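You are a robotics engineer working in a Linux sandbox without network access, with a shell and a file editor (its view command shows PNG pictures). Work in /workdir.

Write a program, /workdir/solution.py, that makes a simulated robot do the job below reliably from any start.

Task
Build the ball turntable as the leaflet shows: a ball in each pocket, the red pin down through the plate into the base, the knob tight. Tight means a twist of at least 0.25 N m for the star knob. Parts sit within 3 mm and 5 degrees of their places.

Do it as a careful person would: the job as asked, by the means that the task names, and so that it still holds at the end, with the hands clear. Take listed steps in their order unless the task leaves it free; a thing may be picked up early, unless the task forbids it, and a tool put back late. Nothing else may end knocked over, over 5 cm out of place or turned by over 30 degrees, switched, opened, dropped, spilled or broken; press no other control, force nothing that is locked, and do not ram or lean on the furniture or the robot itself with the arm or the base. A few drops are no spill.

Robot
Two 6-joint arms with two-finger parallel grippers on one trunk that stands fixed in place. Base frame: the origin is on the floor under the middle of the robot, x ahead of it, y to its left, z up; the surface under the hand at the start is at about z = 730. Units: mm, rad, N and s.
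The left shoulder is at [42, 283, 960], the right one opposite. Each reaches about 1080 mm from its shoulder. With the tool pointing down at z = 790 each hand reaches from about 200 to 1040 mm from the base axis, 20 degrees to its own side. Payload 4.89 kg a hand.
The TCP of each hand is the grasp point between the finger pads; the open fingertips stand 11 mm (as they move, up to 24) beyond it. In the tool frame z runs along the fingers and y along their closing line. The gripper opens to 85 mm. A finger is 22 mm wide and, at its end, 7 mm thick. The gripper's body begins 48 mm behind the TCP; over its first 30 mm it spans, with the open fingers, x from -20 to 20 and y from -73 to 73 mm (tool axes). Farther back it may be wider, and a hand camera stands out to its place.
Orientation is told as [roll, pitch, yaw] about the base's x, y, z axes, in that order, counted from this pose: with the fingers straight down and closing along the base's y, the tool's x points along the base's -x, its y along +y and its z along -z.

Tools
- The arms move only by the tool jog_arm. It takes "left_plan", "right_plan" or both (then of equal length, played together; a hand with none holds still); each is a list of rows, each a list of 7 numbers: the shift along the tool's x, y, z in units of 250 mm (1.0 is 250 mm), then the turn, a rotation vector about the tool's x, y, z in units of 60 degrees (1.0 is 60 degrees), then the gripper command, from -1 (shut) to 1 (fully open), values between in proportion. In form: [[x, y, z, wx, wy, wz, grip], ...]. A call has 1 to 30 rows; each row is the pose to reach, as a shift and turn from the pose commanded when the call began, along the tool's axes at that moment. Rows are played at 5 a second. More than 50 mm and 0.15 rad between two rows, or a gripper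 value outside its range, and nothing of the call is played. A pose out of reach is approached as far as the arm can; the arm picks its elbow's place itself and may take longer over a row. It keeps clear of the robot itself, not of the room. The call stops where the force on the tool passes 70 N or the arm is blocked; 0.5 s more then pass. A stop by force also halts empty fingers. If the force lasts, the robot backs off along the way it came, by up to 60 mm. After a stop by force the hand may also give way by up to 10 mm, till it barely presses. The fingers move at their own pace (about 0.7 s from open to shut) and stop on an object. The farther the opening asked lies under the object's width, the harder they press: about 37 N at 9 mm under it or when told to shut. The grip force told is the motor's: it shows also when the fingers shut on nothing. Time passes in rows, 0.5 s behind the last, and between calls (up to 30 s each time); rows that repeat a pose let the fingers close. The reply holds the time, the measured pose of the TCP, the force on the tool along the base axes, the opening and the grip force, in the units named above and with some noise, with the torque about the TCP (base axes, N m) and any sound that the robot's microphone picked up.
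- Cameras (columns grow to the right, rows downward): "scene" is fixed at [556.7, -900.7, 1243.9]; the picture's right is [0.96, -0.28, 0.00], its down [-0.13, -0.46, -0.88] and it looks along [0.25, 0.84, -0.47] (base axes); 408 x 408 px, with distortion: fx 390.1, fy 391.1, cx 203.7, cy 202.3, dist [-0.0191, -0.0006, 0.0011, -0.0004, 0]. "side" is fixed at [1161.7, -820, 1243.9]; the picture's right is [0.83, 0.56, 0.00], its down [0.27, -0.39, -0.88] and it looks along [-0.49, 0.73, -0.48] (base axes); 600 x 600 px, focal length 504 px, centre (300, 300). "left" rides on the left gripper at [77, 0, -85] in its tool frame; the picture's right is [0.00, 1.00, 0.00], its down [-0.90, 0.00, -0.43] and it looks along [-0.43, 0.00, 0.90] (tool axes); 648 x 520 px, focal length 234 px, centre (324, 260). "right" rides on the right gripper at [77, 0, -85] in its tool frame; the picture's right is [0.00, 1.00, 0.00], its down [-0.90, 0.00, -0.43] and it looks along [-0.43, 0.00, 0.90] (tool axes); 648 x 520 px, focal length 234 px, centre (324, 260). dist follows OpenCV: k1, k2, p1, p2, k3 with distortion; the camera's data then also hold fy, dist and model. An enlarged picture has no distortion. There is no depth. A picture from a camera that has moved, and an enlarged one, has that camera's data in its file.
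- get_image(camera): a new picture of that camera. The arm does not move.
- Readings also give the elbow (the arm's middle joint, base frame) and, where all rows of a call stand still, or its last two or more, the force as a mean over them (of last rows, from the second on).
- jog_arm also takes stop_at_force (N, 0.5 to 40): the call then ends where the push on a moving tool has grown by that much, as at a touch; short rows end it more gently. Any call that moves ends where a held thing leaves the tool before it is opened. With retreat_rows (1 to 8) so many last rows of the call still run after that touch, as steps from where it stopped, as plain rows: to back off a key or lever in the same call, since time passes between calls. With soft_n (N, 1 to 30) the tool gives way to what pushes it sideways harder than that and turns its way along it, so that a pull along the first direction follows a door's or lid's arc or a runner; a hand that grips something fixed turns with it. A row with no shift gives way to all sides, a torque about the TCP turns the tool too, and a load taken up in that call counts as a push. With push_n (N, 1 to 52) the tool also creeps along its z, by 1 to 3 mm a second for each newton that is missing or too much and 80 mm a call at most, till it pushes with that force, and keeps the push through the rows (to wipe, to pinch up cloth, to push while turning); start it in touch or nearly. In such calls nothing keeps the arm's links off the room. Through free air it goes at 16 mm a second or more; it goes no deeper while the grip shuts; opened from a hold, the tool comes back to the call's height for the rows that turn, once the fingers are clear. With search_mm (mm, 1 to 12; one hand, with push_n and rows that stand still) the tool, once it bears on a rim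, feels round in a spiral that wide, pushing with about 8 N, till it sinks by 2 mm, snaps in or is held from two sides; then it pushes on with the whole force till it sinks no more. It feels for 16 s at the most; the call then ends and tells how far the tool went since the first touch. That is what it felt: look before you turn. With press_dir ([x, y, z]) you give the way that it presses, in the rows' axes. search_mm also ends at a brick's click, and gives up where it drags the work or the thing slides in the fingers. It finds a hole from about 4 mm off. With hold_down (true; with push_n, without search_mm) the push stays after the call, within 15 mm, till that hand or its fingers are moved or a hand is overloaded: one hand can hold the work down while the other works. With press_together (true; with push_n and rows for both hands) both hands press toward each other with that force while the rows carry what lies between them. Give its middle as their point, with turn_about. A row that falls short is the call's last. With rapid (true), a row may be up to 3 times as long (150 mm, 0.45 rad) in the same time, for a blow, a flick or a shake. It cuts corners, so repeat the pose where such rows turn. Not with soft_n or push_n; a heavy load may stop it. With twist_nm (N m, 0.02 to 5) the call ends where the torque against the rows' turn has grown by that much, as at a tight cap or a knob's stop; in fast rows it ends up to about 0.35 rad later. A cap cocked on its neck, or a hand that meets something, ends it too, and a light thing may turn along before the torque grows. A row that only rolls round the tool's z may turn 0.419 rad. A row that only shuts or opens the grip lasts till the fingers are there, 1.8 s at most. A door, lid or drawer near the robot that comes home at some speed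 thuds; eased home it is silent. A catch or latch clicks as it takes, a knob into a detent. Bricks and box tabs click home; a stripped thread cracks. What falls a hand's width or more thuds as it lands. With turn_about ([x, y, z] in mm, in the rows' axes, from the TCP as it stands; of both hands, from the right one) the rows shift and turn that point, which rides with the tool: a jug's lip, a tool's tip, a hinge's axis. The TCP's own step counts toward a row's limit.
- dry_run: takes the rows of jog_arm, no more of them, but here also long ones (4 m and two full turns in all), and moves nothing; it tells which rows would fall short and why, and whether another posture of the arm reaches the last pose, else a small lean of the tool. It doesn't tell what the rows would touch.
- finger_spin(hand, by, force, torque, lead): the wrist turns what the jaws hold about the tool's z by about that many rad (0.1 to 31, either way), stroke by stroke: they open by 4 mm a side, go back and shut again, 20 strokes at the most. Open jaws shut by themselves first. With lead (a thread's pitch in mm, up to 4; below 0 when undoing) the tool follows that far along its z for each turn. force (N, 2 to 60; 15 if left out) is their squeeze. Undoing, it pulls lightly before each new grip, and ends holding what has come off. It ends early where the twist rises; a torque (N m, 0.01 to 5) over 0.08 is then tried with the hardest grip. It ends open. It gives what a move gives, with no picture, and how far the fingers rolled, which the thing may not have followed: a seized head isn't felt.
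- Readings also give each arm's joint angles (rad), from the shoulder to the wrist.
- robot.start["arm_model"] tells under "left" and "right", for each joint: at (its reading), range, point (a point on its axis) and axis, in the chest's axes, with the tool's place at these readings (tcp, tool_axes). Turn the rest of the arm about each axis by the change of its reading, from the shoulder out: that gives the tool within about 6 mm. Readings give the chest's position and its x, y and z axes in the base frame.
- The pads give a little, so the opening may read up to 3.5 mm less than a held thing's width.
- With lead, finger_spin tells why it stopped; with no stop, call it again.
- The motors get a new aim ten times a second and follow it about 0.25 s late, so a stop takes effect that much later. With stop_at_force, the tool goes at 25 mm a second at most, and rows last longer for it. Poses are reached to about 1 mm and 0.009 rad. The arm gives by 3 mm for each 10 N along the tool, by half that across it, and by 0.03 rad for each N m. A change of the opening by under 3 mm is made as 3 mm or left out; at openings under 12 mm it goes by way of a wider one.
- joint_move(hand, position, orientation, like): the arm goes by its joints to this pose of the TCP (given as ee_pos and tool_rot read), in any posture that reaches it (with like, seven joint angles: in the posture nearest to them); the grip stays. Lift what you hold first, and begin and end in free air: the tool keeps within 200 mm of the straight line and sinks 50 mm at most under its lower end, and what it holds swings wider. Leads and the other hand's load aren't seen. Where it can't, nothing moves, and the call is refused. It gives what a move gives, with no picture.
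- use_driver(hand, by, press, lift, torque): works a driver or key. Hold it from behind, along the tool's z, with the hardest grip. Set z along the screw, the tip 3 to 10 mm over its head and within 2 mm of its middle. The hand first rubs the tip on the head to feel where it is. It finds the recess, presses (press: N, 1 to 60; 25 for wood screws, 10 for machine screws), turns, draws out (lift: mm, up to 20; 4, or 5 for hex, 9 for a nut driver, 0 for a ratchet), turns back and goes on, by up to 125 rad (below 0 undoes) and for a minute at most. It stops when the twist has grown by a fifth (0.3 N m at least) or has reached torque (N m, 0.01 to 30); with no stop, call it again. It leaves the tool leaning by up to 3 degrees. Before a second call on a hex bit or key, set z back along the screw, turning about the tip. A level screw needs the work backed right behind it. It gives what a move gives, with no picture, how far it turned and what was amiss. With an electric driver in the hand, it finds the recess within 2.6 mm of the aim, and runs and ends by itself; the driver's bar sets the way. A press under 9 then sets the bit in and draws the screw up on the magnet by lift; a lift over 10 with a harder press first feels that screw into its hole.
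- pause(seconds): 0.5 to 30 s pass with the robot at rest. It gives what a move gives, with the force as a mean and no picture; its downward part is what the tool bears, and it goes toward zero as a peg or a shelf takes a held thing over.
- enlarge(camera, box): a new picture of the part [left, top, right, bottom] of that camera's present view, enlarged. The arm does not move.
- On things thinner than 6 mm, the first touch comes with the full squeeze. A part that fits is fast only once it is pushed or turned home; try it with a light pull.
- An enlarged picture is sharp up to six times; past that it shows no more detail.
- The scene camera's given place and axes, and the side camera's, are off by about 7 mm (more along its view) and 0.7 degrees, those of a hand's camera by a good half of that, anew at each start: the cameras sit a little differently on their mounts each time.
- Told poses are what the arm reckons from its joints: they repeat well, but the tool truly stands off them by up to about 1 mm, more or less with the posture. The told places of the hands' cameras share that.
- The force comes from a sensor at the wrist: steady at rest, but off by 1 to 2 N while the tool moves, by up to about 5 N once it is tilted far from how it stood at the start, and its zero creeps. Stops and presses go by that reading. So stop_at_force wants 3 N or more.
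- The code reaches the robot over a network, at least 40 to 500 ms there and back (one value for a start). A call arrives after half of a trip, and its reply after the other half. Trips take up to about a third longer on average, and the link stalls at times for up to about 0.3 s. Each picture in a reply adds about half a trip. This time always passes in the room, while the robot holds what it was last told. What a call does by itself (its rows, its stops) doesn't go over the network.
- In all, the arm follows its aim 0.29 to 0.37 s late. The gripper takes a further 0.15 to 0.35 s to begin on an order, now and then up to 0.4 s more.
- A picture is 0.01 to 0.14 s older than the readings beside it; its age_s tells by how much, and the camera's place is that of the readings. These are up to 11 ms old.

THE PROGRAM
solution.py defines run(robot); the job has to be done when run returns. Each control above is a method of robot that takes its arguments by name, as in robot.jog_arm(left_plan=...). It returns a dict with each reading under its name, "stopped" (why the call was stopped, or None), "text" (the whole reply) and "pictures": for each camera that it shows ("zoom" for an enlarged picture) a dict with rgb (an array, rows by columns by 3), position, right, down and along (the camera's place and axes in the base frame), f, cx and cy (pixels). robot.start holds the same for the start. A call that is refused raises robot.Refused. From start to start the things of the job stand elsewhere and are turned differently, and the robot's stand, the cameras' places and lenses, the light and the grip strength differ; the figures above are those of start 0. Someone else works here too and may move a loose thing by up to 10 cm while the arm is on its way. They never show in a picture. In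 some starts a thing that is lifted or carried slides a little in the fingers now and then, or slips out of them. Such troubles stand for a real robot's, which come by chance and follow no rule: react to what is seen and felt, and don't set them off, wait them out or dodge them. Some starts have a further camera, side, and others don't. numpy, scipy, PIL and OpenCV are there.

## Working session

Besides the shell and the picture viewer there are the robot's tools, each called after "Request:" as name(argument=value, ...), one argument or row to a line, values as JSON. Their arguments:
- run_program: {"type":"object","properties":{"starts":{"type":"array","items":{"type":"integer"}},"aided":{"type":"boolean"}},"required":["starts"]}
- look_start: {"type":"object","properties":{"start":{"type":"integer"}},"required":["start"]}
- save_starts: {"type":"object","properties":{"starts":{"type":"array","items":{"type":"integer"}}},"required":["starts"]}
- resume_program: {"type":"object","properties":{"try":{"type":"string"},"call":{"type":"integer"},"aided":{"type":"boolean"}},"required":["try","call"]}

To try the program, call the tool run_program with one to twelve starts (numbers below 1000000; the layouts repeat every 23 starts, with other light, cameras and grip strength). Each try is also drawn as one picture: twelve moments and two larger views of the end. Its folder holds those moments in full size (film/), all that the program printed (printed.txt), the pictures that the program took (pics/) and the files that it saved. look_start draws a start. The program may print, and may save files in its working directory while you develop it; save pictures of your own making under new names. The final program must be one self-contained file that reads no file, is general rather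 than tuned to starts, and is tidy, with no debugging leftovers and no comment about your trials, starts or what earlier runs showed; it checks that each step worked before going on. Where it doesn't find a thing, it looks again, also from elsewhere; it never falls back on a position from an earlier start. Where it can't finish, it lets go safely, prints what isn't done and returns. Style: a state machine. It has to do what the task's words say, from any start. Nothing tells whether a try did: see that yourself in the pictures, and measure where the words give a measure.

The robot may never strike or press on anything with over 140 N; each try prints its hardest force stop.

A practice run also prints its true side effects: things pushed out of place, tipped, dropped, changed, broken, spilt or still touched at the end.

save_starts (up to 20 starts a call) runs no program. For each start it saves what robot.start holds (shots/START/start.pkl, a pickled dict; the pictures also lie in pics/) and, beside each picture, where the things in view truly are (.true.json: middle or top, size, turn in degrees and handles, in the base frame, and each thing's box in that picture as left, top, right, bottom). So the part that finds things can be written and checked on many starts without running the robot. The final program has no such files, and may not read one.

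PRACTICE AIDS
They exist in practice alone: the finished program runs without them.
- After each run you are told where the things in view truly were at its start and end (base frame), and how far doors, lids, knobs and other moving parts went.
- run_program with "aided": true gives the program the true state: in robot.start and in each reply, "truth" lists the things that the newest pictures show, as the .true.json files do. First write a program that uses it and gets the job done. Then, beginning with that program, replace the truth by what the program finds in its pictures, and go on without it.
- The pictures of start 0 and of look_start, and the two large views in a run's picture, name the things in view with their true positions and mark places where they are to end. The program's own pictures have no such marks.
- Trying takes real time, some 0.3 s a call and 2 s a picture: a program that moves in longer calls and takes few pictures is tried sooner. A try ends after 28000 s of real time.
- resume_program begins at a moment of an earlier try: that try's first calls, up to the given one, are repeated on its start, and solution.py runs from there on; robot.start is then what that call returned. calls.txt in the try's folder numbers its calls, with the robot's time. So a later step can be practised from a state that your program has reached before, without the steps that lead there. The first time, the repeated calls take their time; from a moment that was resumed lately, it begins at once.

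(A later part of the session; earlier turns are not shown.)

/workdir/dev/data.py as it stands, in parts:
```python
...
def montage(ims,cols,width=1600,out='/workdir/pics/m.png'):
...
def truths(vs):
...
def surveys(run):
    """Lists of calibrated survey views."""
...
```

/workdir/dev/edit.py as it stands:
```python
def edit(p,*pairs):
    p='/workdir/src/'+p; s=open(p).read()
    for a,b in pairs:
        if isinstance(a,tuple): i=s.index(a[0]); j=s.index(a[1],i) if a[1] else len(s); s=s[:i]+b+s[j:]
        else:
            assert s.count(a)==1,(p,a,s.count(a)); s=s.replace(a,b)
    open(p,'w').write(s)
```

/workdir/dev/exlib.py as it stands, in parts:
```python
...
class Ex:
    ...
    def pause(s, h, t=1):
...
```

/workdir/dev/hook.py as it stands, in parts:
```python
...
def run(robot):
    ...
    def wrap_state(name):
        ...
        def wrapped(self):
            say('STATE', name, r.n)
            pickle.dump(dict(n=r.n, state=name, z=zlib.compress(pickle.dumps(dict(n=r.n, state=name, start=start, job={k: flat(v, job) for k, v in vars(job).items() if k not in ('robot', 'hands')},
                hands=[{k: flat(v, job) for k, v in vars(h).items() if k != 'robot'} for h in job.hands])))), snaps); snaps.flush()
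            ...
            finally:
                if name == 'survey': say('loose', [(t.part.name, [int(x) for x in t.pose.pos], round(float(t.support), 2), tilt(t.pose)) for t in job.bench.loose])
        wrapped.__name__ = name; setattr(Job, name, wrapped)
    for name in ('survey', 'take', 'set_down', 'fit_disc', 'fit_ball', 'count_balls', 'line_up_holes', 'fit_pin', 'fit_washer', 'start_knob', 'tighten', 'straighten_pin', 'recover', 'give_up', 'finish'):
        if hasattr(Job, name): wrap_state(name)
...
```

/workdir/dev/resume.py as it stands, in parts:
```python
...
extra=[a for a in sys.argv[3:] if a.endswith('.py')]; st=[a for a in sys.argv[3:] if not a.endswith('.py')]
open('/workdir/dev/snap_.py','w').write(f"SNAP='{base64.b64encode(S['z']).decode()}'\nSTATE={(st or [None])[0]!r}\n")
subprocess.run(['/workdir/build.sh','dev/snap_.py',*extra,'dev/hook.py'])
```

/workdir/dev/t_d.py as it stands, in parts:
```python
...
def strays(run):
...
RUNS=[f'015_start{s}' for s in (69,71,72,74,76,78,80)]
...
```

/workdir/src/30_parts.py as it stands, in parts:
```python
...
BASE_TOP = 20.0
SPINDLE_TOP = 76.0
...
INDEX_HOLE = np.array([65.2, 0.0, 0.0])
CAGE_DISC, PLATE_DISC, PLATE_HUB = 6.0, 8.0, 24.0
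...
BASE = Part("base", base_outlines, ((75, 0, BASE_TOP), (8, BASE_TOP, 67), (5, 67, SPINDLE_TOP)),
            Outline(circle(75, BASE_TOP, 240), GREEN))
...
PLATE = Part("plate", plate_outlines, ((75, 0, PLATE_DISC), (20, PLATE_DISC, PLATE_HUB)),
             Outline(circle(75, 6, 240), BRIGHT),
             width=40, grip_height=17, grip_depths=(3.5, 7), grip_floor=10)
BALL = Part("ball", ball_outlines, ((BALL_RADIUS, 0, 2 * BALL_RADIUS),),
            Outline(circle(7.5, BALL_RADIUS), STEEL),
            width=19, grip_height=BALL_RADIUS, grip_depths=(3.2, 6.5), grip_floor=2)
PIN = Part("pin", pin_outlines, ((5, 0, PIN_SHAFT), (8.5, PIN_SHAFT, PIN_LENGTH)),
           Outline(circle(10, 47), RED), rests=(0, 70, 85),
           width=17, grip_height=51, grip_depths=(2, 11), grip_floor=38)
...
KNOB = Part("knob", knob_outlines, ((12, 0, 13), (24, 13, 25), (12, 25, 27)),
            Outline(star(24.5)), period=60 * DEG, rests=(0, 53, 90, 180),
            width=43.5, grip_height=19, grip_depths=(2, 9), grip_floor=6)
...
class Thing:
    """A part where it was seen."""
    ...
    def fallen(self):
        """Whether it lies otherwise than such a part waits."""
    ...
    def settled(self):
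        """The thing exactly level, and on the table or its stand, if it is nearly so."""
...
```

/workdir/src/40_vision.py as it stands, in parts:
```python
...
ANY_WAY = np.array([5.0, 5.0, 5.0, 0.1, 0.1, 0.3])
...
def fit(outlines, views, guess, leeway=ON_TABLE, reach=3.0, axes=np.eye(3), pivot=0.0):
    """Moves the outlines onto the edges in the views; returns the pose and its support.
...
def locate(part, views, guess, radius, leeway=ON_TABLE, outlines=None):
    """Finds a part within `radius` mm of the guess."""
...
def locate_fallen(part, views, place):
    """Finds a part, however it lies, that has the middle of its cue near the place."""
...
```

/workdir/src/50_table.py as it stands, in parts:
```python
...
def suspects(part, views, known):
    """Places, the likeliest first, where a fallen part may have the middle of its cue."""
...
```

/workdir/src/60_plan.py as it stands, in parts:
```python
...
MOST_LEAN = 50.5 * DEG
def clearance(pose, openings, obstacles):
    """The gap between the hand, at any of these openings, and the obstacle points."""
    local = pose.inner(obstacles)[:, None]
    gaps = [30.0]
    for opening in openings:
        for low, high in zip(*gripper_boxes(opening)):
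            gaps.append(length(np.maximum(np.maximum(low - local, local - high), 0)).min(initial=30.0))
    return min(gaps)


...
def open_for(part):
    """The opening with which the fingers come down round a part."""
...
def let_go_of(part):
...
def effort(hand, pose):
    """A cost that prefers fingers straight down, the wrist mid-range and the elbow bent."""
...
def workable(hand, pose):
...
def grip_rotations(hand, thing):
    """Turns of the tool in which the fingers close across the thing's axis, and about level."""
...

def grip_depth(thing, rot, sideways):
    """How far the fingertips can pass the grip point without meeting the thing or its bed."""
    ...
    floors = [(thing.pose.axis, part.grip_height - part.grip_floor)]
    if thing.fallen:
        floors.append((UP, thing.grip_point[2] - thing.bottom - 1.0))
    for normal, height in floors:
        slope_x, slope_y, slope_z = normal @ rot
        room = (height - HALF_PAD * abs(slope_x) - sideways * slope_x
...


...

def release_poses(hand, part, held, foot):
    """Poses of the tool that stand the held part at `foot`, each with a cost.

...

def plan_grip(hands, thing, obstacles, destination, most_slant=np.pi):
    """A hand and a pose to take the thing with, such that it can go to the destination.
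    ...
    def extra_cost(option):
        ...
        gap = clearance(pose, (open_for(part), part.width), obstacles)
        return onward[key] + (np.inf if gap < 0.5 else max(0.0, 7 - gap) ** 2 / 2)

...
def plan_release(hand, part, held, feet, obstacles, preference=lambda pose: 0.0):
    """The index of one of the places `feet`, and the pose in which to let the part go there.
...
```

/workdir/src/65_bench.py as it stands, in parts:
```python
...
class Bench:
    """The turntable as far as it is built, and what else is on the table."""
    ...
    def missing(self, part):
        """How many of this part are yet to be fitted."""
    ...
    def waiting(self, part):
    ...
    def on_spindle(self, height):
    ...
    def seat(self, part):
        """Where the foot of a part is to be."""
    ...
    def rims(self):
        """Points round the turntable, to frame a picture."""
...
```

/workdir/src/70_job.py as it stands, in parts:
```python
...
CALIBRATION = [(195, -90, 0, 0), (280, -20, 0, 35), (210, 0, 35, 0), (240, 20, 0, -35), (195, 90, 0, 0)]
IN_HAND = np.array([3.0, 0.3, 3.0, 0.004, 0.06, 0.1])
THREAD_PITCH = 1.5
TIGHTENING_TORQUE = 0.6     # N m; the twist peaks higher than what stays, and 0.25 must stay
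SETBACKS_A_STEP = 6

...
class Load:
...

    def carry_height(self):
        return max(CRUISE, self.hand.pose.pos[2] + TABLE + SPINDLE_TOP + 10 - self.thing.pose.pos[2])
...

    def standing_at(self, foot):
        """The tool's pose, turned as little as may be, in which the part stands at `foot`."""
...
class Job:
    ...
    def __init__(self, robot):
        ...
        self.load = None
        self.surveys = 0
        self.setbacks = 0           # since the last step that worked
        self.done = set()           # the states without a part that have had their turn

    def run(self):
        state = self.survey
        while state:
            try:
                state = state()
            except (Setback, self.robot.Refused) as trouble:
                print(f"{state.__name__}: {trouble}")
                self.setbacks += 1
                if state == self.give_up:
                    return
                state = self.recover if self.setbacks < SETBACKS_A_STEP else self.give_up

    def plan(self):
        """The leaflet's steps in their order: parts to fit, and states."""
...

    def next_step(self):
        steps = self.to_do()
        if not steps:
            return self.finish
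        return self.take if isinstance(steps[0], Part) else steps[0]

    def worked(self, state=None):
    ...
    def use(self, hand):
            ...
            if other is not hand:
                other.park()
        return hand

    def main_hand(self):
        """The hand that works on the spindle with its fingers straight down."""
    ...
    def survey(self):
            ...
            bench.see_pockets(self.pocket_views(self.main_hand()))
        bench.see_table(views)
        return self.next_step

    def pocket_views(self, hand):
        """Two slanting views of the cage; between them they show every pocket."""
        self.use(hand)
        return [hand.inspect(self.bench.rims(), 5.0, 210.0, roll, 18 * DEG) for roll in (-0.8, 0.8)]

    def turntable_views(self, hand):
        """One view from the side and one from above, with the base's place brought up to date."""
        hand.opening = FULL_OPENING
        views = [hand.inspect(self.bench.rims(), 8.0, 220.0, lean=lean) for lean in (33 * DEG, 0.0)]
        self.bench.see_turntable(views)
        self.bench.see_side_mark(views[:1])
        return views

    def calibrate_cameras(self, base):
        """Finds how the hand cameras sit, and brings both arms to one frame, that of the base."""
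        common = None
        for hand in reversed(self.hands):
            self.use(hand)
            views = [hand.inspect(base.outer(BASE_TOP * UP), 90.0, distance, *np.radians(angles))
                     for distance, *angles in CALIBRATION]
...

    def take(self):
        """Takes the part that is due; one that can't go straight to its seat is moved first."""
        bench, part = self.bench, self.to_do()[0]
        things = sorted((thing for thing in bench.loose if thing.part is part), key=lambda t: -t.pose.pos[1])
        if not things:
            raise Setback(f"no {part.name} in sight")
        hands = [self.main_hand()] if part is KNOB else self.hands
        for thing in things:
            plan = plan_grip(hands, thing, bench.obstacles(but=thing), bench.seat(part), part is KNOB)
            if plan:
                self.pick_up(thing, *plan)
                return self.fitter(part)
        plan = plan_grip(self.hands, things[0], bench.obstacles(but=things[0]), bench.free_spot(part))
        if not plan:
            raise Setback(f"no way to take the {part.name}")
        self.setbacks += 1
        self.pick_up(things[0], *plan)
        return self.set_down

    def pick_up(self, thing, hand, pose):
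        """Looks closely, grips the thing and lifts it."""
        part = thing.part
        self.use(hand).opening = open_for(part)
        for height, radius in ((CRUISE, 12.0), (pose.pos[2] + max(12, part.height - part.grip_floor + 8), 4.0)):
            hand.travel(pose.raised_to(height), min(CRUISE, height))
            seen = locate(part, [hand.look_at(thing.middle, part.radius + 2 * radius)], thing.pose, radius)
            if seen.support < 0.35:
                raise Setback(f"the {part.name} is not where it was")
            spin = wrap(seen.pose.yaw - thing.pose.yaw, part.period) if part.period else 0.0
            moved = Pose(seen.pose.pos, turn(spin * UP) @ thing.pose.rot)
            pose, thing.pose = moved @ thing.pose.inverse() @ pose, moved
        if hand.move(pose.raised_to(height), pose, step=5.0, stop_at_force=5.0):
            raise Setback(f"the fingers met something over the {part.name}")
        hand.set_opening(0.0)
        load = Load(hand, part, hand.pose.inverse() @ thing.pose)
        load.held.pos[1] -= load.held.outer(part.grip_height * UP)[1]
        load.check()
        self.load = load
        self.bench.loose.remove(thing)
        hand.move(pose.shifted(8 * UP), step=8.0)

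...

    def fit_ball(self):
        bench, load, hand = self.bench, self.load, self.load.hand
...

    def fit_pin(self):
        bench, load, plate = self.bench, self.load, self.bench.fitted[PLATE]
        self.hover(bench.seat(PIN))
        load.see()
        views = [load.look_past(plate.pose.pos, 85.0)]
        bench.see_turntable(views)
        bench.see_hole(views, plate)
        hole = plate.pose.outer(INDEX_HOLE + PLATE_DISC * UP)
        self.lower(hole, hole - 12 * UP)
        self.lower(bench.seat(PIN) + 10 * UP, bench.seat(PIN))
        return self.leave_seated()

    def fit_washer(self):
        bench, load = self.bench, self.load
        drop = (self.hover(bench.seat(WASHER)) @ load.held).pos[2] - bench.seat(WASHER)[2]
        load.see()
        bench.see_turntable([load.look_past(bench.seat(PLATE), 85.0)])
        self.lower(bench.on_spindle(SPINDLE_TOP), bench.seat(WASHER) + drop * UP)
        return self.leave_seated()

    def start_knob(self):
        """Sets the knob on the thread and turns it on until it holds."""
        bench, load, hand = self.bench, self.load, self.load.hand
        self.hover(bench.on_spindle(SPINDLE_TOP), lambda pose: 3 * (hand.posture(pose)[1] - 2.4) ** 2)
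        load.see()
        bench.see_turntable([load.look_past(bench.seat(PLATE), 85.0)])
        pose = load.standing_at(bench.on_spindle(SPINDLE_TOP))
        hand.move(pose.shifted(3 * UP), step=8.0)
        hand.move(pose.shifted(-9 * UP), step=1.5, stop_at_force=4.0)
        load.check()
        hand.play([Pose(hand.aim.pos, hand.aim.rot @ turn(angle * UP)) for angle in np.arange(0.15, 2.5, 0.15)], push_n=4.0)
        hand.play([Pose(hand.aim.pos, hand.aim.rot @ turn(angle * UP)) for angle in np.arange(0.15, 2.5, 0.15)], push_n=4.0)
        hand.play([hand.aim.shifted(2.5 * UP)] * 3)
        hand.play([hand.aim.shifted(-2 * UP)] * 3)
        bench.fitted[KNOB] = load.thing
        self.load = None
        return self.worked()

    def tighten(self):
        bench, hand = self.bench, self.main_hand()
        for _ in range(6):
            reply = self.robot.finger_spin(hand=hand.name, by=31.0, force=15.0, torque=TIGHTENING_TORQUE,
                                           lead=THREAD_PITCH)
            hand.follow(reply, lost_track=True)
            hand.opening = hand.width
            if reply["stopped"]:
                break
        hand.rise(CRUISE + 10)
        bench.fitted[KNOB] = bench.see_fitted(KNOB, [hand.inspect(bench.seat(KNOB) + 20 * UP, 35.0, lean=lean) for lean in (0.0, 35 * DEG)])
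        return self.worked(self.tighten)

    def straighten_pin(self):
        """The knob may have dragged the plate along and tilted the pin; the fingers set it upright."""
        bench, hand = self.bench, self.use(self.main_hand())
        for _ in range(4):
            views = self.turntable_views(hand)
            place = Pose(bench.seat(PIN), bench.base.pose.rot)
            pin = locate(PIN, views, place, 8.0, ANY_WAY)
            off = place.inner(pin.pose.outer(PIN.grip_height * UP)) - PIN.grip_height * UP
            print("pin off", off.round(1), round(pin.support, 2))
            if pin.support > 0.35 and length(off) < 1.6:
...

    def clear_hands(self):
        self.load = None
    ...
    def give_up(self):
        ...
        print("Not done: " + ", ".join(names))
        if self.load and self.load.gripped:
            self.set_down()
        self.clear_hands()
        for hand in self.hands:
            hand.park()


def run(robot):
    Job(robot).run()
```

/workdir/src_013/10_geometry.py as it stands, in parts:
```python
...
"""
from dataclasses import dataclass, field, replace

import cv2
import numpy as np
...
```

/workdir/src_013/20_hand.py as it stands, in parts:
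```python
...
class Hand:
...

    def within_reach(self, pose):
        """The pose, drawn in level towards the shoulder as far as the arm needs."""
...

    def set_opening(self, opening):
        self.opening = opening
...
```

```bash
cd /workdir && cat > /tmp/e.py <<'E'
import sys; sys.path.insert(0,'/workdir/dev')
from edit import edit
edit('60_plan.py',(('def grip_depth','def release_poses'),'''def depth_over(normal, height, rot, sideways, opening):
    """How far the fingertips can pass a point that is `height` over a floor with this normal."""
    slope_x, slope_y, slope_z = normal @ rot
    room = height - HALF_PAD * abs(slope_x) - sideways * slope_x - (opening / 2 + 8) * abs(slope_y)
    return room / -slope_z if slope_z < 0 else np.inf


def grip_poses(hand, thing):
    """Poses of the tool that would hold the thing, each with a cost."""
    part, point = thing.part, thing.grip_point
    least, best = part.grip_depths
    floors = [(thing.pose.axis, part.grip_height - part.grip_floor)]
    offsets = [0, -4, 4] if part is BALL else [0]
    if thing.fallen and part is not BALL:
        floors.append((UP, point[2] - thing.bottom - 1.0))
        offsets = [0, -4, 4, -8, 8]
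    for rot, sideways in product(grip_rotations(hand, thing), offsets):
        depth = min(best, *(depth_over(*floor, rot, sideways, open_for(part)) for floor in floors))
        pose = Pose(point - rot @ [sideways, 0.0, fingertip(part.width) - depth], rot)
        if depth >= least and workable(hand, pose):
            yield effort(hand, pose) + abs(sideways) / 2 + best - depth, pose


'''))
edit('10_geometry.py',("from dataclasses import dataclass, field, replace\n","from dataclasses import dataclass, field, replace\nfrom itertools import product\n"))
edit('20_hand.py',('''    def set_opening(self''','''    def feel_in(self):
        """From where the load bears on a rim, feels for the hole and presses it in."""
        down = [float(value) for value in -UP @ self.aim.rot]
        self.play([self.aim] * 3, push_n=8.0, search_mm=3.0, press_dir=down)

    def set_opening(self'''))
edit('70_job.py',
('IN_HAND =','''# Views of a place where a part may have fallen: the wrist's roll and lean in degrees.
CLOSE_UPS = [(-70, 0), (0, 25), (70, 0)]
IN_HAND ='''),
('SETBACKS_A_STEP = 6','SETBACKS_A_STEP = 7'),
(('    def carry_height','    def standing_at'),'''    def carry_height(self, pose):
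        """The height at which the tool, turned as in this pose, takes the part over the spindle."""
        overhang = pose.pos[2] - Thing(self.part, pose @ self.held).bottom
        return max(CRUISE, TABLE + SPINDLE_TOP + 10 + overhang)

    def see(self):
        """Brings up to date how the part sits in the fingers, for it may have slid."""
        self.check()
        hand, part = self.hand, self.part
        view = hand.look_at(self.thing.pose.outer(np.outer([0, part.height], UP)), part.radius + 14)
        pad = self.held.outer(part.grip_height * UP)

        def seen(x, z, tilt):
            slide = Pose(pad + [x, 0, z], turn([0, tilt * DEG, 0])) @ Pose(-pad)
            guess = hand.pose @ slide @ self.held
            return fit(part.outlines, [view], guess, IN_HAND, 4.0, hand.pose.rot, part.grip_height)

        pose, support = seen(0, 0, 0)
        if support < 0.65:
            slides = product((0, -6, 6), (0, -6, 6), (0, -8, 8, -16, 16, -24, 24))
            pose, support = max((seen(*slide) for slide in slides), key=lambda result: result[1])
        if support > 0.45:
            self.held = hand.pose.inverse() @ pose

'''),
('''        self.surveys = 0
''','''        self.busy = self.hands[0]   # the hand that was used last
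        self.overview = []          # the views of the last survey
        self.surveys = 0
'''),
('''    def next_step(self):''','''    def part_due(self):
        """The part that is to be fitted now, if that is the next step."""
        return next((step for step in self.to_do()[:1] if isinstance(step, Part)), None)

    def next_step(self):'''),
('''        steps = self.to_do()
        if not steps:
            return self.finish
        return self.take if isinstance(steps[0], Part) else steps[0]
''','''        if self.part_due():
            return self.take
        return next(iter(self.to_do()), self.finish)
'''),
('''                other.park()
        return hand
''','''                other.park()
        self.busy = hand
        return hand
'''),
('''        bench.see_table(views)
        return self.next_step
''','''        bench.see_table(views)
        self.overview = views
        return self.search

    def search(self):
        """If the part that is due doesn't wait on the table, looks where it may have fallen."""
        bench, part = self.bench, self.part_due()
        if part and len(bench.waiting(part)) < bench.missing(part):
            places = [(place, hand) for place in suspects(part, self.overview, bench.things())
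                      for hand in [max(self.hands, key=lambda hand: hand.margin_at(place))]
                      if hand.margin_at(place) > 0]
            for place, hand in places[:9]:
                views = [self.use(hand).inspect(place, part.radius + 25, 200.0, *np.radians(angles))
                         for angles in CLOSE_UPS]
                thing = locate_fallen(part, views, place).settled()
                if thing.support > 0.42:
                    bench.loose.append(thing)
                if len(bench.waiting(part)) == bench.missing(part):
                    break
        bench.see_clutter(self.overview)
        return self.next_step
'''),
(('    def take(self)','    def fit_ball'),'''    def take(self):
        """Takes the part that is due; one that can't go straight to its seat is moved first."""
        bench, part = self.bench, self.part_due()
        things = sorted(bench.waiting(part), key=lambda thing: (not thing.fallen, -thing.pose.pos[1]))
        if not things:
            raise Setback(f"no {part.name} in sight")
        hands = [self.main_hand()] if part is KNOB else self.hands
        slant = {KNOB: 0.5 * DEG, BALL: np.pi}.get(part, MOST_LEAN)
        for thing in things:
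            plan = plan_grip(hands, thing, bench.obstacles(but=thing), bench.seat(part), slant)
            if plan:
                self.pick_up(thing, *plan)
                return self.fitter(part)
        thing = things[0]
        plan = plan_grip(self.hands, thing, bench.obstacles(but=thing), bench.free_spot(part))
        if not plan:
            bench.doubted.append(thing)
            raise Setback(f"no way to take the {part.name}")
        self.count_setback()
        self.pick_up(thing, *plan)
        return self.set_down

    def pick_up(self, thing, hand, pose):
        """Looks closely, grips the thing and lifts it."""
        bench, part = self.bench, thing.part
        self.use(hand).opening = open_for(part)
        bench.doubted.append(thing)
        above = max(12.0, part.height - part.grip_floor + 8)
        for height, radius in ((CRUISE, 12.0), (pose.pos[2] + above, 4.0)):
            hand.travel(pose.raised_to(height), min(CRUISE, height))
            view = hand.look_at(thing.middle, part.radius + 2 * radius)
            seen = locate(part, [view], thing.pose, radius)
            if seen.support < 0.35:
                raise Setback(f"the {part.name} is not where it was")
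            if not thing.fallen:
                spin = wrap(seen.pose.yaw - thing.pose.yaw, part.period) if part.period else 0.0
                moved = upright(seen.pose.pos, thing.pose.yaw + spin)
                pose, thing.pose = moved @ thing.pose.inverse() @ pose, moved
        if hand.move(pose.raised_to(height), pose, step=5.0, stop_at_force=5.0):
            raise Setback(f"the fingers met something over the {part.name}")
        hand.set_opening(0.0)
        load = Load(hand, part, hand.pose.inverse() @ thing.pose)
        load.held.pos[1] -= load.held.outer(part.grip_height * UP)[1]
        load.check()
        self.load = load
        bench.doubted.remove(thing)
        bench.loose.remove(thing)
        hand.move(pose.shifted(8 * UP), step=8.0)

    def hover(self, foot, preference=lambda pose: 0.0, stand_off=0.0):
        """Carries the load to above `foot`. Returns the pose in which to let it go.

        A load that will hide the turntable first stands off to the side, for a look at it.
        """
        bench, load, hand = self.bench, self.load, self.load.hand
        load.check()
        plan = plan_release(hand, load.part, load.held, [foot], bench.obstacles(), preference)
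        if plan is None:
            raise Setback(f"no way to put the {load.part.name} down")
        release = plan[1]
        height = max(load.carry_height(pose) for pose in (hand.aim, release))
        above = release.raised_to(height)
        if stand_off:
            side = stand_off * unit(at_height(above.rot[:, 1], 0.0))
            aside = max(above.shifted(side), above.shifted(-side), key=lambda pose: (
                min(hand.spare_reach(pose), 10) - 0.01 * apart(pose.pos, hand.aim.pos)))
            hand.travel(aside, height, 30.0)
            bench.see_turntable([load.look_past(bench.on_spindle(BASE_TOP), 85.0)])
        hand.travel(hand.within_reach(above), height, 30.0)
        return release

    def lower(self, entry, bottom):
        """Lowers the load in through `entry` until its foot is at `bottom`."""
        load, hand = self.load, self.load.hand
        first, last = load.standing_at(entry), load.standing_at(bottom)
        hand.move(first.shifted(4 * UP), step=8.0, stop_at_force=8.0)
        load.check()
        hand.move(last.shifted(-1.0 * UP), step=3.0, stop_at_force=8.0)
        load.check()
        if hand.pose.pos[2] > last.pos[2] + 2.5:
            hand.feel_in()
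            load.check()
        short = hand.pose.pos[2] - last.pos[2]
        if short > 2.5:
            raise Setback(f"the {load.part.name} stops {short:.0f} mm short of its place")

    def let_go(self):
        hand, part = self.load.hand, self.load.part
        self.load = None
        hand.set_opening(let_go_of(part))
        hand.rise(max(CRUISE, hand.aim.pos[2] + 35))

    def set_down(self):
        """Stands the load on a bare place where it can be taken anew."""
        load, hand = self.load, self.load.hand
        if load.part is not BALL:
            load.see()
        pose = self.hover(self.bench.free_spot(load.part))
        hand.move(pose.shifted(12 * UP), step=20.0, stop_at_force=8.0)
        hand.move(pose.shifted(-2 * UP), step=2.5, stop_at_force=3.0)
        self.let_go()
        return self.survey

    def seated(self, part):
        """Looks from two sides whether the part is on its seat; after a setback, from others."""
        middle = self.bench.seat(part) + part.height / 2 * UP
        offset, lean = 0.7 * np.sin(2.0 * self.setbacks), 20 * DEG * (self.setbacks % 2)
        views = [self.busy.inspect(middle, part.radius + 15, 200.0, offset + roll, lean)
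                 for roll in (-0.5, 0.5)]
        return self.bench.see_seated(part, views)

    def leave_seated(self):
        """Lets go of the load on its seat, and checks that it stays there."""
        part = self.load.part
        self.let_go()
        if not self.seated(part):
            raise Setback(f"the {part.name} is not on its seat")
        return self.worked()

    # -- the steps of the leaflet

    def fit_disc(self):
        """The cage or the plate goes over the spindle."""
        bench, part = self.bench, self.load.part
        self.hover(bench.seat(part), stand_off=part.radius + 62)
        self.load.see()
        self.lower(bench.on_spindle(SPINDLE_TOP), bench.seat(part))
        return self.leave_seated()

'''),
(('    def fit_pin','    def fit_washer'),'''    def fit_pin(self):
        """The pin goes into the plate's hole, takes the plate along to the base's, and goes down."""
        bench, load, plate = self.bench, self.load, self.bench.fitted[PLATE]
        self.hover(bench.seat(PIN))
        load.see()
        views = [load.look_past(bench.rims(), 8.0)]
        bench.see_turntable(views)
        bench.see_side_mark(views)
        bench.see_hole(views, plate)
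        if abs(wrap(plate.pose.yaw - bench.base.pose.yaw)) > 10 * DEG:
            self.done.discard(self.line_up_holes)
            return self.set_down
        hole = plate.pose.outer(INDEX_HOLE + PLATE_DISC * UP)
        self.lower(hole, hole - 12 * UP)
        self.lower(bench.seat(PIN) + 10 * UP, bench.seat(PIN))
        return self.leave_seated()

'''),
(('    def start_knob','    def clear_hands'),'''    def start_knob(self):
        """Sets the knob on the thread and turns it on until it holds against a pull."""
        bench, load, hand = self.bench, self.load, self.load.hand
        self.hover(bench.on_spindle(SPINDLE_TOP), lambda pose: 3 * (hand.posture(pose)[1] - 2.4) ** 2)
        load.see()
        bench.see_turntable([load.look_past(bench.seat(PLATE), 85.0)])
        pose = load.standing_at(bench.on_spindle(SPINDLE_TOP))
        hand.move(pose.shifted(3 * UP), step=8.0, stop_at_force=8.0)
        weight = hand.weigh()
        hand.move(pose.shifted(-9 * UP), step=1.5, stop_at_force=4.0)
        load.check()
        for _ in range(2):
            hand.play([hand.aim @ upright(np.zeros(3), angle) for angle in np.arange(0.15, 2.5, 0.15)],
                      push_n=4.0)
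        down = hand.pose
        hand.play([down.shifted(3 * UP)] * 3)
        if hand.pose.pos[2] > down.pos[2] + 1.5 and hand.weigh() < weight + 2.5:
            raise Setback("the knob doesn't take the thread")
        bench.fitted[KNOB], self.load = load.thing, None
        hand.play([down] * 3)
        return self.worked()

    def tighten(self):
        bench, hand = self.bench, self.use(self.main_hand())
        if hand.grip_force < 5:
            point = bench.seat(KNOB) + (10 + fingertip(KNOB.width)) * UP
            self.grip_in_place(hand, KNOB, Pose(point, tool_rotation(hand.outward(point))))
        for _ in range(5):
            reply = self.robot.finger_spin(hand=hand.name, by=31.0, force=15.0,
                                           torque=TIGHTENING_TORQUE, lead=THREAD_PITCH)
            hand.follow(reply, lost_track=True)
            hand.opening = hand.width
            if reply["stopped"]:
                break
        hand.rise(CRUISE + 10)
        if "torque asked" not in (reply["stopped"] or ""):
            raise Setback(f"the knob doesn't come tight: {reply['stopped']}")
        if not self.seated(KNOB):
            raise Setback("the knob is not down on the washer")
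        return self.worked(self.tighten)

    def straighten_pin(self):
        """The knob may have dragged the plate along and tilted the pin; the fingers right it."""
        bench, hand = self.bench, self.use(self.main_hand())
        for _ in range(4):
            views = self.turntable_views(hand)
            place = Thing(PIN, Pose(bench.seat(PIN), bench.base.pose.rot))
            pin = locate(PIN, views, place.pose, 8.0, ANY_WAY)
            if pin.support > 0.35 and length(pin.grip_point - place.grip_point) < 1.7:
                return self.worked(self.straighten_pin)
            point = place.pose.pos + (PIN.grip_floor + 1 + fingertip(PIN.width)) * UP
            yaw = hand.outward(point) + wrap(place.pose.yaw - hand.outward(point), np.pi)
            self.grip_in_place(hand, PIN, Pose(point, tool_rotation(yaw)))
            hand.set_opening(let_go_of(PIN))
            hand.rise(CRUISE + 10)
        raise Setback("the pin doesn't stay upright")

    # -- ends and setbacks

    def recover(self):
        """Goes on with what a hand still holds; else gets the hands clear and looks afresh."""
        reply = self.robot.pause(seconds=1.0)
        for hand in self.hands:
            hand.follow(reply, lost_track=False)
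        load, part = self.load, self.part_due()
        if load and load.gripped:
            load.tries += 1
            load.hand.rise(load.carry_height(load.hand.aim))
            return self.fitter(load.part) if load.tries < 3 else self.set_down
        self.clear_hands()
        if self.bench.base and part not in (None, BALL) and self.seated(part):
            return self.worked()
        return self.survey

'''),
(('    def run(self):','    def plan(self)'),'''    def run(self):
        state = self.survey
        while state:
            try:
                state = state()
            except (Setback, self.robot.Refused) as trouble:
                print(f"{state.__name__}: {trouble}")
                self.setbacks += 1
                if state == self.give_up:
                    return
                state = self.recover if self.setbacks < SETBACKS_A_STEP else self.give_up

'''),
('        self.count_setback()\n','''        self.setbacks += 1
        if self.setbacks >= SETBACKS_A_STEP:
            raise Setback(f"no way to bring the {part.name} to its seat")
'''))
edit('20_hand.py',('''    def within_reach(self''','''    def margin_at(self, point):
        """The reach to spare with the fingers leaned far out towards this point."""
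        outward = self.outward(point)
        return self.spare_reach(Pose(point, tool_rotation(outward, 45 * DEG, outward)))

    def within_reach(self'''),
('''    def feel_in(self''','''    def weigh(self):
        """The downward pull on the tool at rest."""
        self.play([self.aim] * 3)
        return -self.force[2]

    def feel_in(self'''))
E
python3 /tmp/e.py; sed -i "s/('survey', 'take',/('survey', 'search', 'take',/; s/if name == 'survey': say/if name == 'search': say/" dev/hook.py; ./build.sh; cat > dev/t_j.py <<'E'
from t_d import *
import sys,time
from multiprocessing import Pool
def job(run):
    hands,V=views(run); H=list(hands.values()); S=surveys(run)[1]; out=[]; T=truths(S)
    B=[t for t in truths(V) if t['name']=='turntable base'][-1]['centre']
    b=Bench(); b.base=Thing(BASE,upright([B[0],B[1],730],np.pi)); b.see_table(S); found=[t.part.name for t in b.loose if t.part is not BALL]; st=[]
    for P,c,yaw,tilt,vs in strays(run):
        if P is BALL or not b.waiting(P):
            pl=np.array(suspects(P,S,b.things())); k=np.flatnonzero(apart(pl,c)<(26 if P is PIN else 13))
            f=locate_fallen(P,vs,pl[k[0]]).settled(); b.loose.append(f); st.append((f,tilt))
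        elif tilt>5 or abs(c[2]-b.waiting(P)[0].middle[2])>3: out.append(f'{run[-2:]} {P.name} FALSE find {b.waiting(P)[0].support:.2f} tilt {tilt} {b.waiting(P)[0].middle-c}')
    b.see_clutter(S)
    for f,tilt in st:
        P=f.part; t0=time.time(); how='seat'
        plan=plan_grip(H,f,b.obstacles(but=f),b.seat(P),{KNOB:.5*DEG,BALL:np.pi}.get(P,MOST_LEAN))
        if not plan: plan=plan_grip(H,f,b.obstacles(but=f),b.free_spot(P)); how='move'
        line=f'{run[-2:]} {P.name} t{tilt:.0f} {f.middle.round()} '
        if plan:
            h,p=plan; held=p.inverse()@f.pose; g=p.inner(f.grip_point)
            line+=f'{how} {h.name} lean {np.degrees(np.arccos(-p.axis[2])):.0f} axis {held.axis} side {g[0]:.0f} depth {fingertip(P.width)-g[2]:.1f} gap {clearance(p,(open_for(P),P.width),b.obstacles(but=f)):.1f}'
        out.append(line+f' {time.time()-t0:.0f}s')
    return out
print('\n'.join(sum(Pool(2).map(job,RUNS,1),[])))
E
cd dev; time python3 t_j.py
```

```text
69 ball t165 [ 816. -243.  749.] seat right lean 0 axis [ 0.  0. -1.] side 0 depth 6.5 gap 7.6 0s
69 washer t180 [ 936. -182.  732.] seat right lean 0 axis [ 0.  0. -1.] side 0 depth 1.0 gap 8.2 0s
69 knob t180 [1040.  -38.  743.] move right lean 50 axis [-0.77 -0.    0.64] side -8 depth 7.2 gap 9.2 1s
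71 washer t180 [ 970. -111.  732.] seat right lean 15 axis [-0.26  0.   -0.97] side 8 depth 0.2 gap 6.6 1s
71 pin t84 [777. -98. 747.] seat left lean 34 axis [-0.77 -0.   -0.64] side -4 depth 2.3 gap 4.0 1s
71 knob t180 [638. -79. 743.] move left lean 44 axis [ 0.71 -0.    0.71] side 8 depth 7.1 gap 10.0 2s
74 plate t13 [871.  -4. 758.] seat left lean 5 axis [-0.17 -0.   -0.98] side -0 depth 5.2 gap 10.2 1s
76 cage t12 [767. 134. 751.] seat left lean 12 axis [-0.  0. -1.] side -0 depth 5.0 gap 17.7 1s
76 plate t8 [889. 199. 753.] seat left lean 8 axis [ 0.  0. -1.] side 0 depth 7.0 gap 30.0 1s
76 washer t0 [891.  31. 752.] seat left lean 5 axis [-0.09  0.   -1.  ] side -0 depth 0.0 gap 1.4 3s
76 pin t84 [813.  42. 758.] move right lean 15 axis [-1.    0.    0.09] side -4 depth 2.0 gap 2.7 2s
76 knob t53 [752.  59. 747.]  2s
78 ball t75 [ 779. -218.  749.] seat right lean 0 axis [ 0.  0. -1.] side 0 depth 6.5 gap 7.8 0s
78 washer t0 [ 879. -102.  752.] seat right lean 0 axis [ 0.  0. -1.] side 0 depth 1.0 gap 1.1 6s
78 knob t90 [644.  19. 752.] move left lean 47 axis [-0.71  0.   -0.71] side 0 depth 7.4 gap 13.1 1s
80 knob t180 [883. -46. 743.]  2s
real	1m4.509s
user	1m58.133s
sys	0m2.474s
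```

```bash
cd /workdir/dev && cat > t_l.py <<'E'
from t_d import *
run='015_start80'
hands,V=views(run); H=list(hands.values()); ims=[]
for S in surveys(run)[:2]:
    B=[t for t in truths(V) if t['name']=='turntable base'][-1]['centre']
    b=Bench(); b.base=Thing(BASE,upright([B[0],B[1],730],np.pi)); b.see_table(S)
    if not b.waiting(KNOB): b.loose.append(Thing(KNOB,Pose(np.array([883,-46,757.]),turn([np.pi,0,0]))))
    b.see_clutter(S)
    im=np.zeros((340,640,3)); P=b.obstacles(); ij=((P[:,:2]-[480,-640])/2).round().astype(int); o=np.argsort(P[:,2])
    im[ij[o,0],ij[o,1]]=np.array([60,60,60])+(P[o,2:]-730)*np.array([6,4,2]); ims.append(cv2.resize(im[30:300,130:530],None,fx=2,fy=2,interpolation=0))
    print([(t.pose.pos[:2].round(),plan_grip(H,t,b.obstacles(but=t),b.seat(BALL)) is not None) for t in b.waiting(BALL)])
montage(ims,2)
E
python3 t_l.py
```

```text
[(array([ 898., -125.]), False), (array([ 786., -211.]), True), (array([660., 158.]), True), (array([733.,  48.]), True), (array([ 992., -117.]), True), (array([635.,  10.]), True), (array([ 834., -301.]), True), (array([683.,  94.]), True)]
[(array([ 897., -125.]), True), (array([660., 157.]), True), (array([ 992., -117.]), True), (array([682.,  93.]), True), (array([ 786., -211.]), True), (array([733.,  48.]), True), (array([635.,  10.]), True), (array([ 835., -301.]), True)]
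```

View /workdir/pics/m.png

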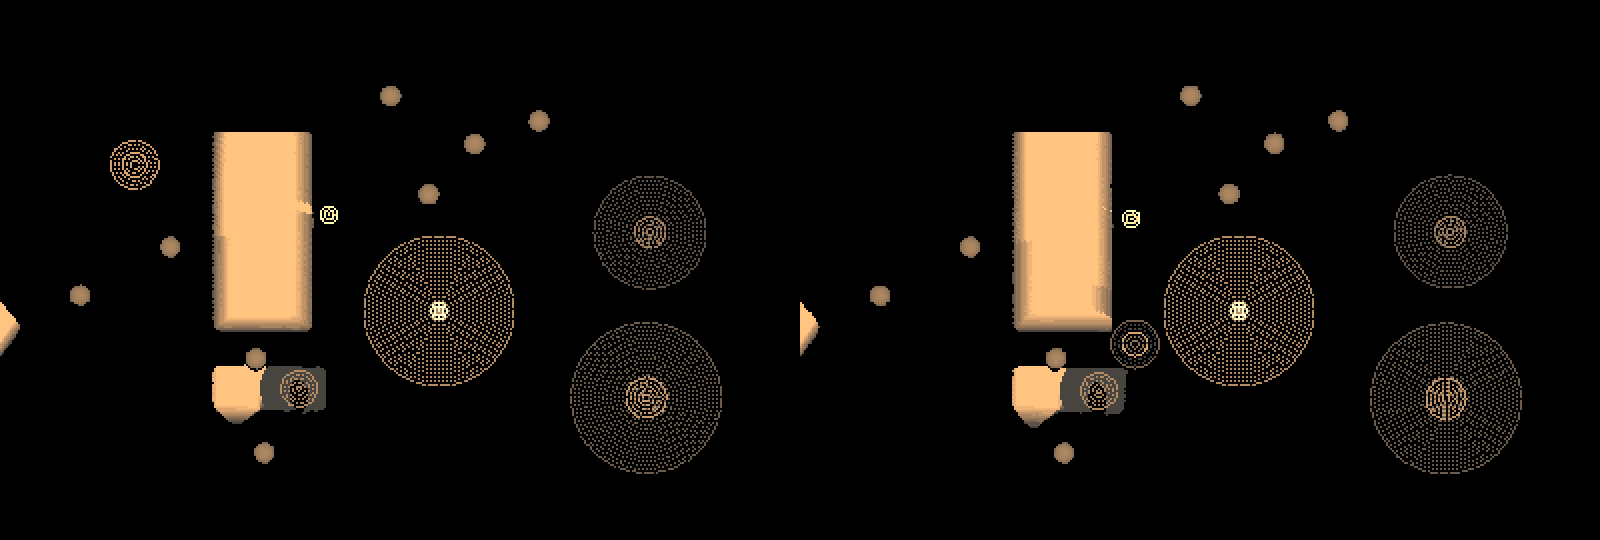

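```bash
cd /workdir && cat > /tmp/e.py <<'E'
import sys; sys.path.insert(0,'/workdir/dev')
from edit import edit
edit('60_plan.py',
('''obstacle points."""
    local''','''obstacle points.

    It is below zero where they overlap.
    """
    local'''),
('''    local = pose.inner(obstacles)[:, None]
''','''    local = pose.inner(obstacles)
'''),
('''            gaps.append(length(np.maximum(np.maximum(low - local, local - high), 0)).min(initial=30.0))
''','''            beyond = np.maximum(low - local, local - high)
            gap = length(np.maximum(beyond, 0)) + np.minimum(beyond.max(axis=1), 0)
            gaps.append(gap.min(initial=30.0))
'''),
('''    offsets = [0, -4, 4] if part is BALL else [0]
    if thing.fallen and part is not BALL:
        floors.append((UP, point[2] - thing.bottom - 1.0))
        offsets = [0, -4, 4, -8, 8]
''','''    if thing.fallen:
        floors.append((UP, point[2] - thing.bottom - 1.0))
    offsets = [0, -4, 4, -7.5, 7.5] if thing.fallen or part is BALL else [0]
'''),
("abs(sideways) / 2 + best - depth","sideways ** 2 / 8 + best - depth"),
("destination, most_slant=np.pi):","destination, most_slant, least_gap):"),
("(np.inf if gap < 0.5 else","(np.inf if gap < least_gap else"))
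edit('70_job.py',
(('    def run(self):','    def plan(self)'),'''    def run(self):
        state = self.survey
        while state and self.setbacks < SETBACKS_A_STEP:
            try:
                state = state()
            except (Setback, self.robot.Refused) as trouble:
                print(f"{state.__name__}: {trouble}")
                self.setbacks += 1
                state = self.recover
        if state:
            self.give_up()

'''),
(('        hands = [self.main_hand()] if part is KNOB','    def pick_up'),'''        hands = [self.main_hand()] if part is KNOB else self.hands
        slant = {KNOB: 0.5 * DEG, BALL: np.pi}.get(part, MOST_LEAN)
        routes = [(self.fitter(part), hands, bench.seat(part), slant),
                  (self.set_down, self.hands, bench.free_spot(part), np.pi)]
        for gap, (state, hands, goal, slant), thing in product((0.5, -2.0), routes, things):
            plan = plan_grip(hands, thing, bench.obstacles(but=thing), goal, slant, gap)
            if plan:
                self.pick_up(thing, *plan)
                return state
        bench.doubted += things
        raise Setback(f"no way to take the {part.name}")

'''),
('''        self.let_go()
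        return self.survey
''','''        self.let_go()
        self.setbacks += 1
        return self.survey
'''),
(('        if self.load and self.load.gripped:\n            self.set_down()','def run(robot)'),'''        try:
            if self.load and self.load.gripped:
                self.load.hand.rise(self.load.carry_height(self.load.hand.aim))
                self.set_down()
            self.clear_hands()
            for hand in self.hands:
                hand.park()
        except (Setback, self.robot.Refused) as trouble:
            print(f"The hands stay where they are: {trouble}")


'''))
E
python3 /tmp/e.py; sed -i "s/if k not in ('robot', 'hands')}/if k not in ('robot', 'hands', 'overview')}/" dev/hook.py; ./build.sh
cd dev; sed -i 's/b.seat(BALL)) is not None/b.seat(BALL),np.pi,.5) is not None/' t_l.py; time python3 t_l.py; sed -i 's/.get(P,MOST_LEAN))/.get(P,MOST_LEAN),.5)/; s/b.free_spot(P));/b.free_spot(P),np.pi,-2);/' t_j.py; python3 t_j.py | cut -c1-130 | grep 'washer\|knob'; cd ..; ./build.sh dev/hook.py
```

```text
[(array([ 898., -125.]), True), (array([ 786., -211.]), True), (array([660., 158.]), True), (array([733.,  48.]), True), (array([ 992., -117.]), True), (array([635.,  10.]), True), (array([ 834., -301.]), True), (array([683.,  94.]), True)]
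[(array([ 897., -125.]), True), (array([660., 157.]), True), (array([ 992., -117.]), True), (array([682.,  93.]), True), (array([ 786., -211.]), True), (array([733.,  48.]), True), (array([635.,  10.]), True), (array([ 835., -301.]), True)]
69 washer t180 [ 936. -182.  732.] seat right lean 0 axis [ 0.  0. -1.] side 0 depth 1.0 gap 8.2 1s
69 knob t180 [1040.  -38.  743.] move right lean 50 axis [-0.77 -0.    0.64] side -4 depth 2.4 gap 13.7 1s
71 washer t180 [ 970. -111.  732.] seat right lean 15 axis [-0.26  0.   -0.97] side 7 depth 0.1 gap 6.7 1s
71 knob t180 [638. -79. 743.] move left lean 39 axis [ 0.64 -0.    0.77] side 4 depth 3.5 gap 14.0 5s
76 washer t0 [891.  31. 752.] seat left lean 5 axis [-0.09  0.   -1.  ] side -0 depth 0.0 gap 1.4 7s
76 knob t53 [752.  59. 747.] move left lean 3 axis [-0.77  0.   -0.64] side -4 depth 2.3 gap -1.8 3s
78 washer t0 [ 879. -102.  752.] seat right lean 0 axis [ 0.  0. -1.] side 0 depth 1.0 gap 1.1 14s
78 knob t90 [644.  19. 752.] move left lean 47 axis [-0.71  0.   -0.71] side 0 depth 7.4 gap 13.1 2s
80 knob t180 [883. -46. 743.] move left lean 40 axis [-0.64  0.    0.77] side -7 depth 6.1 gap 0.2 4s
real	0m49.827s
user	0m50.144s
sys	0m0.348s
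```

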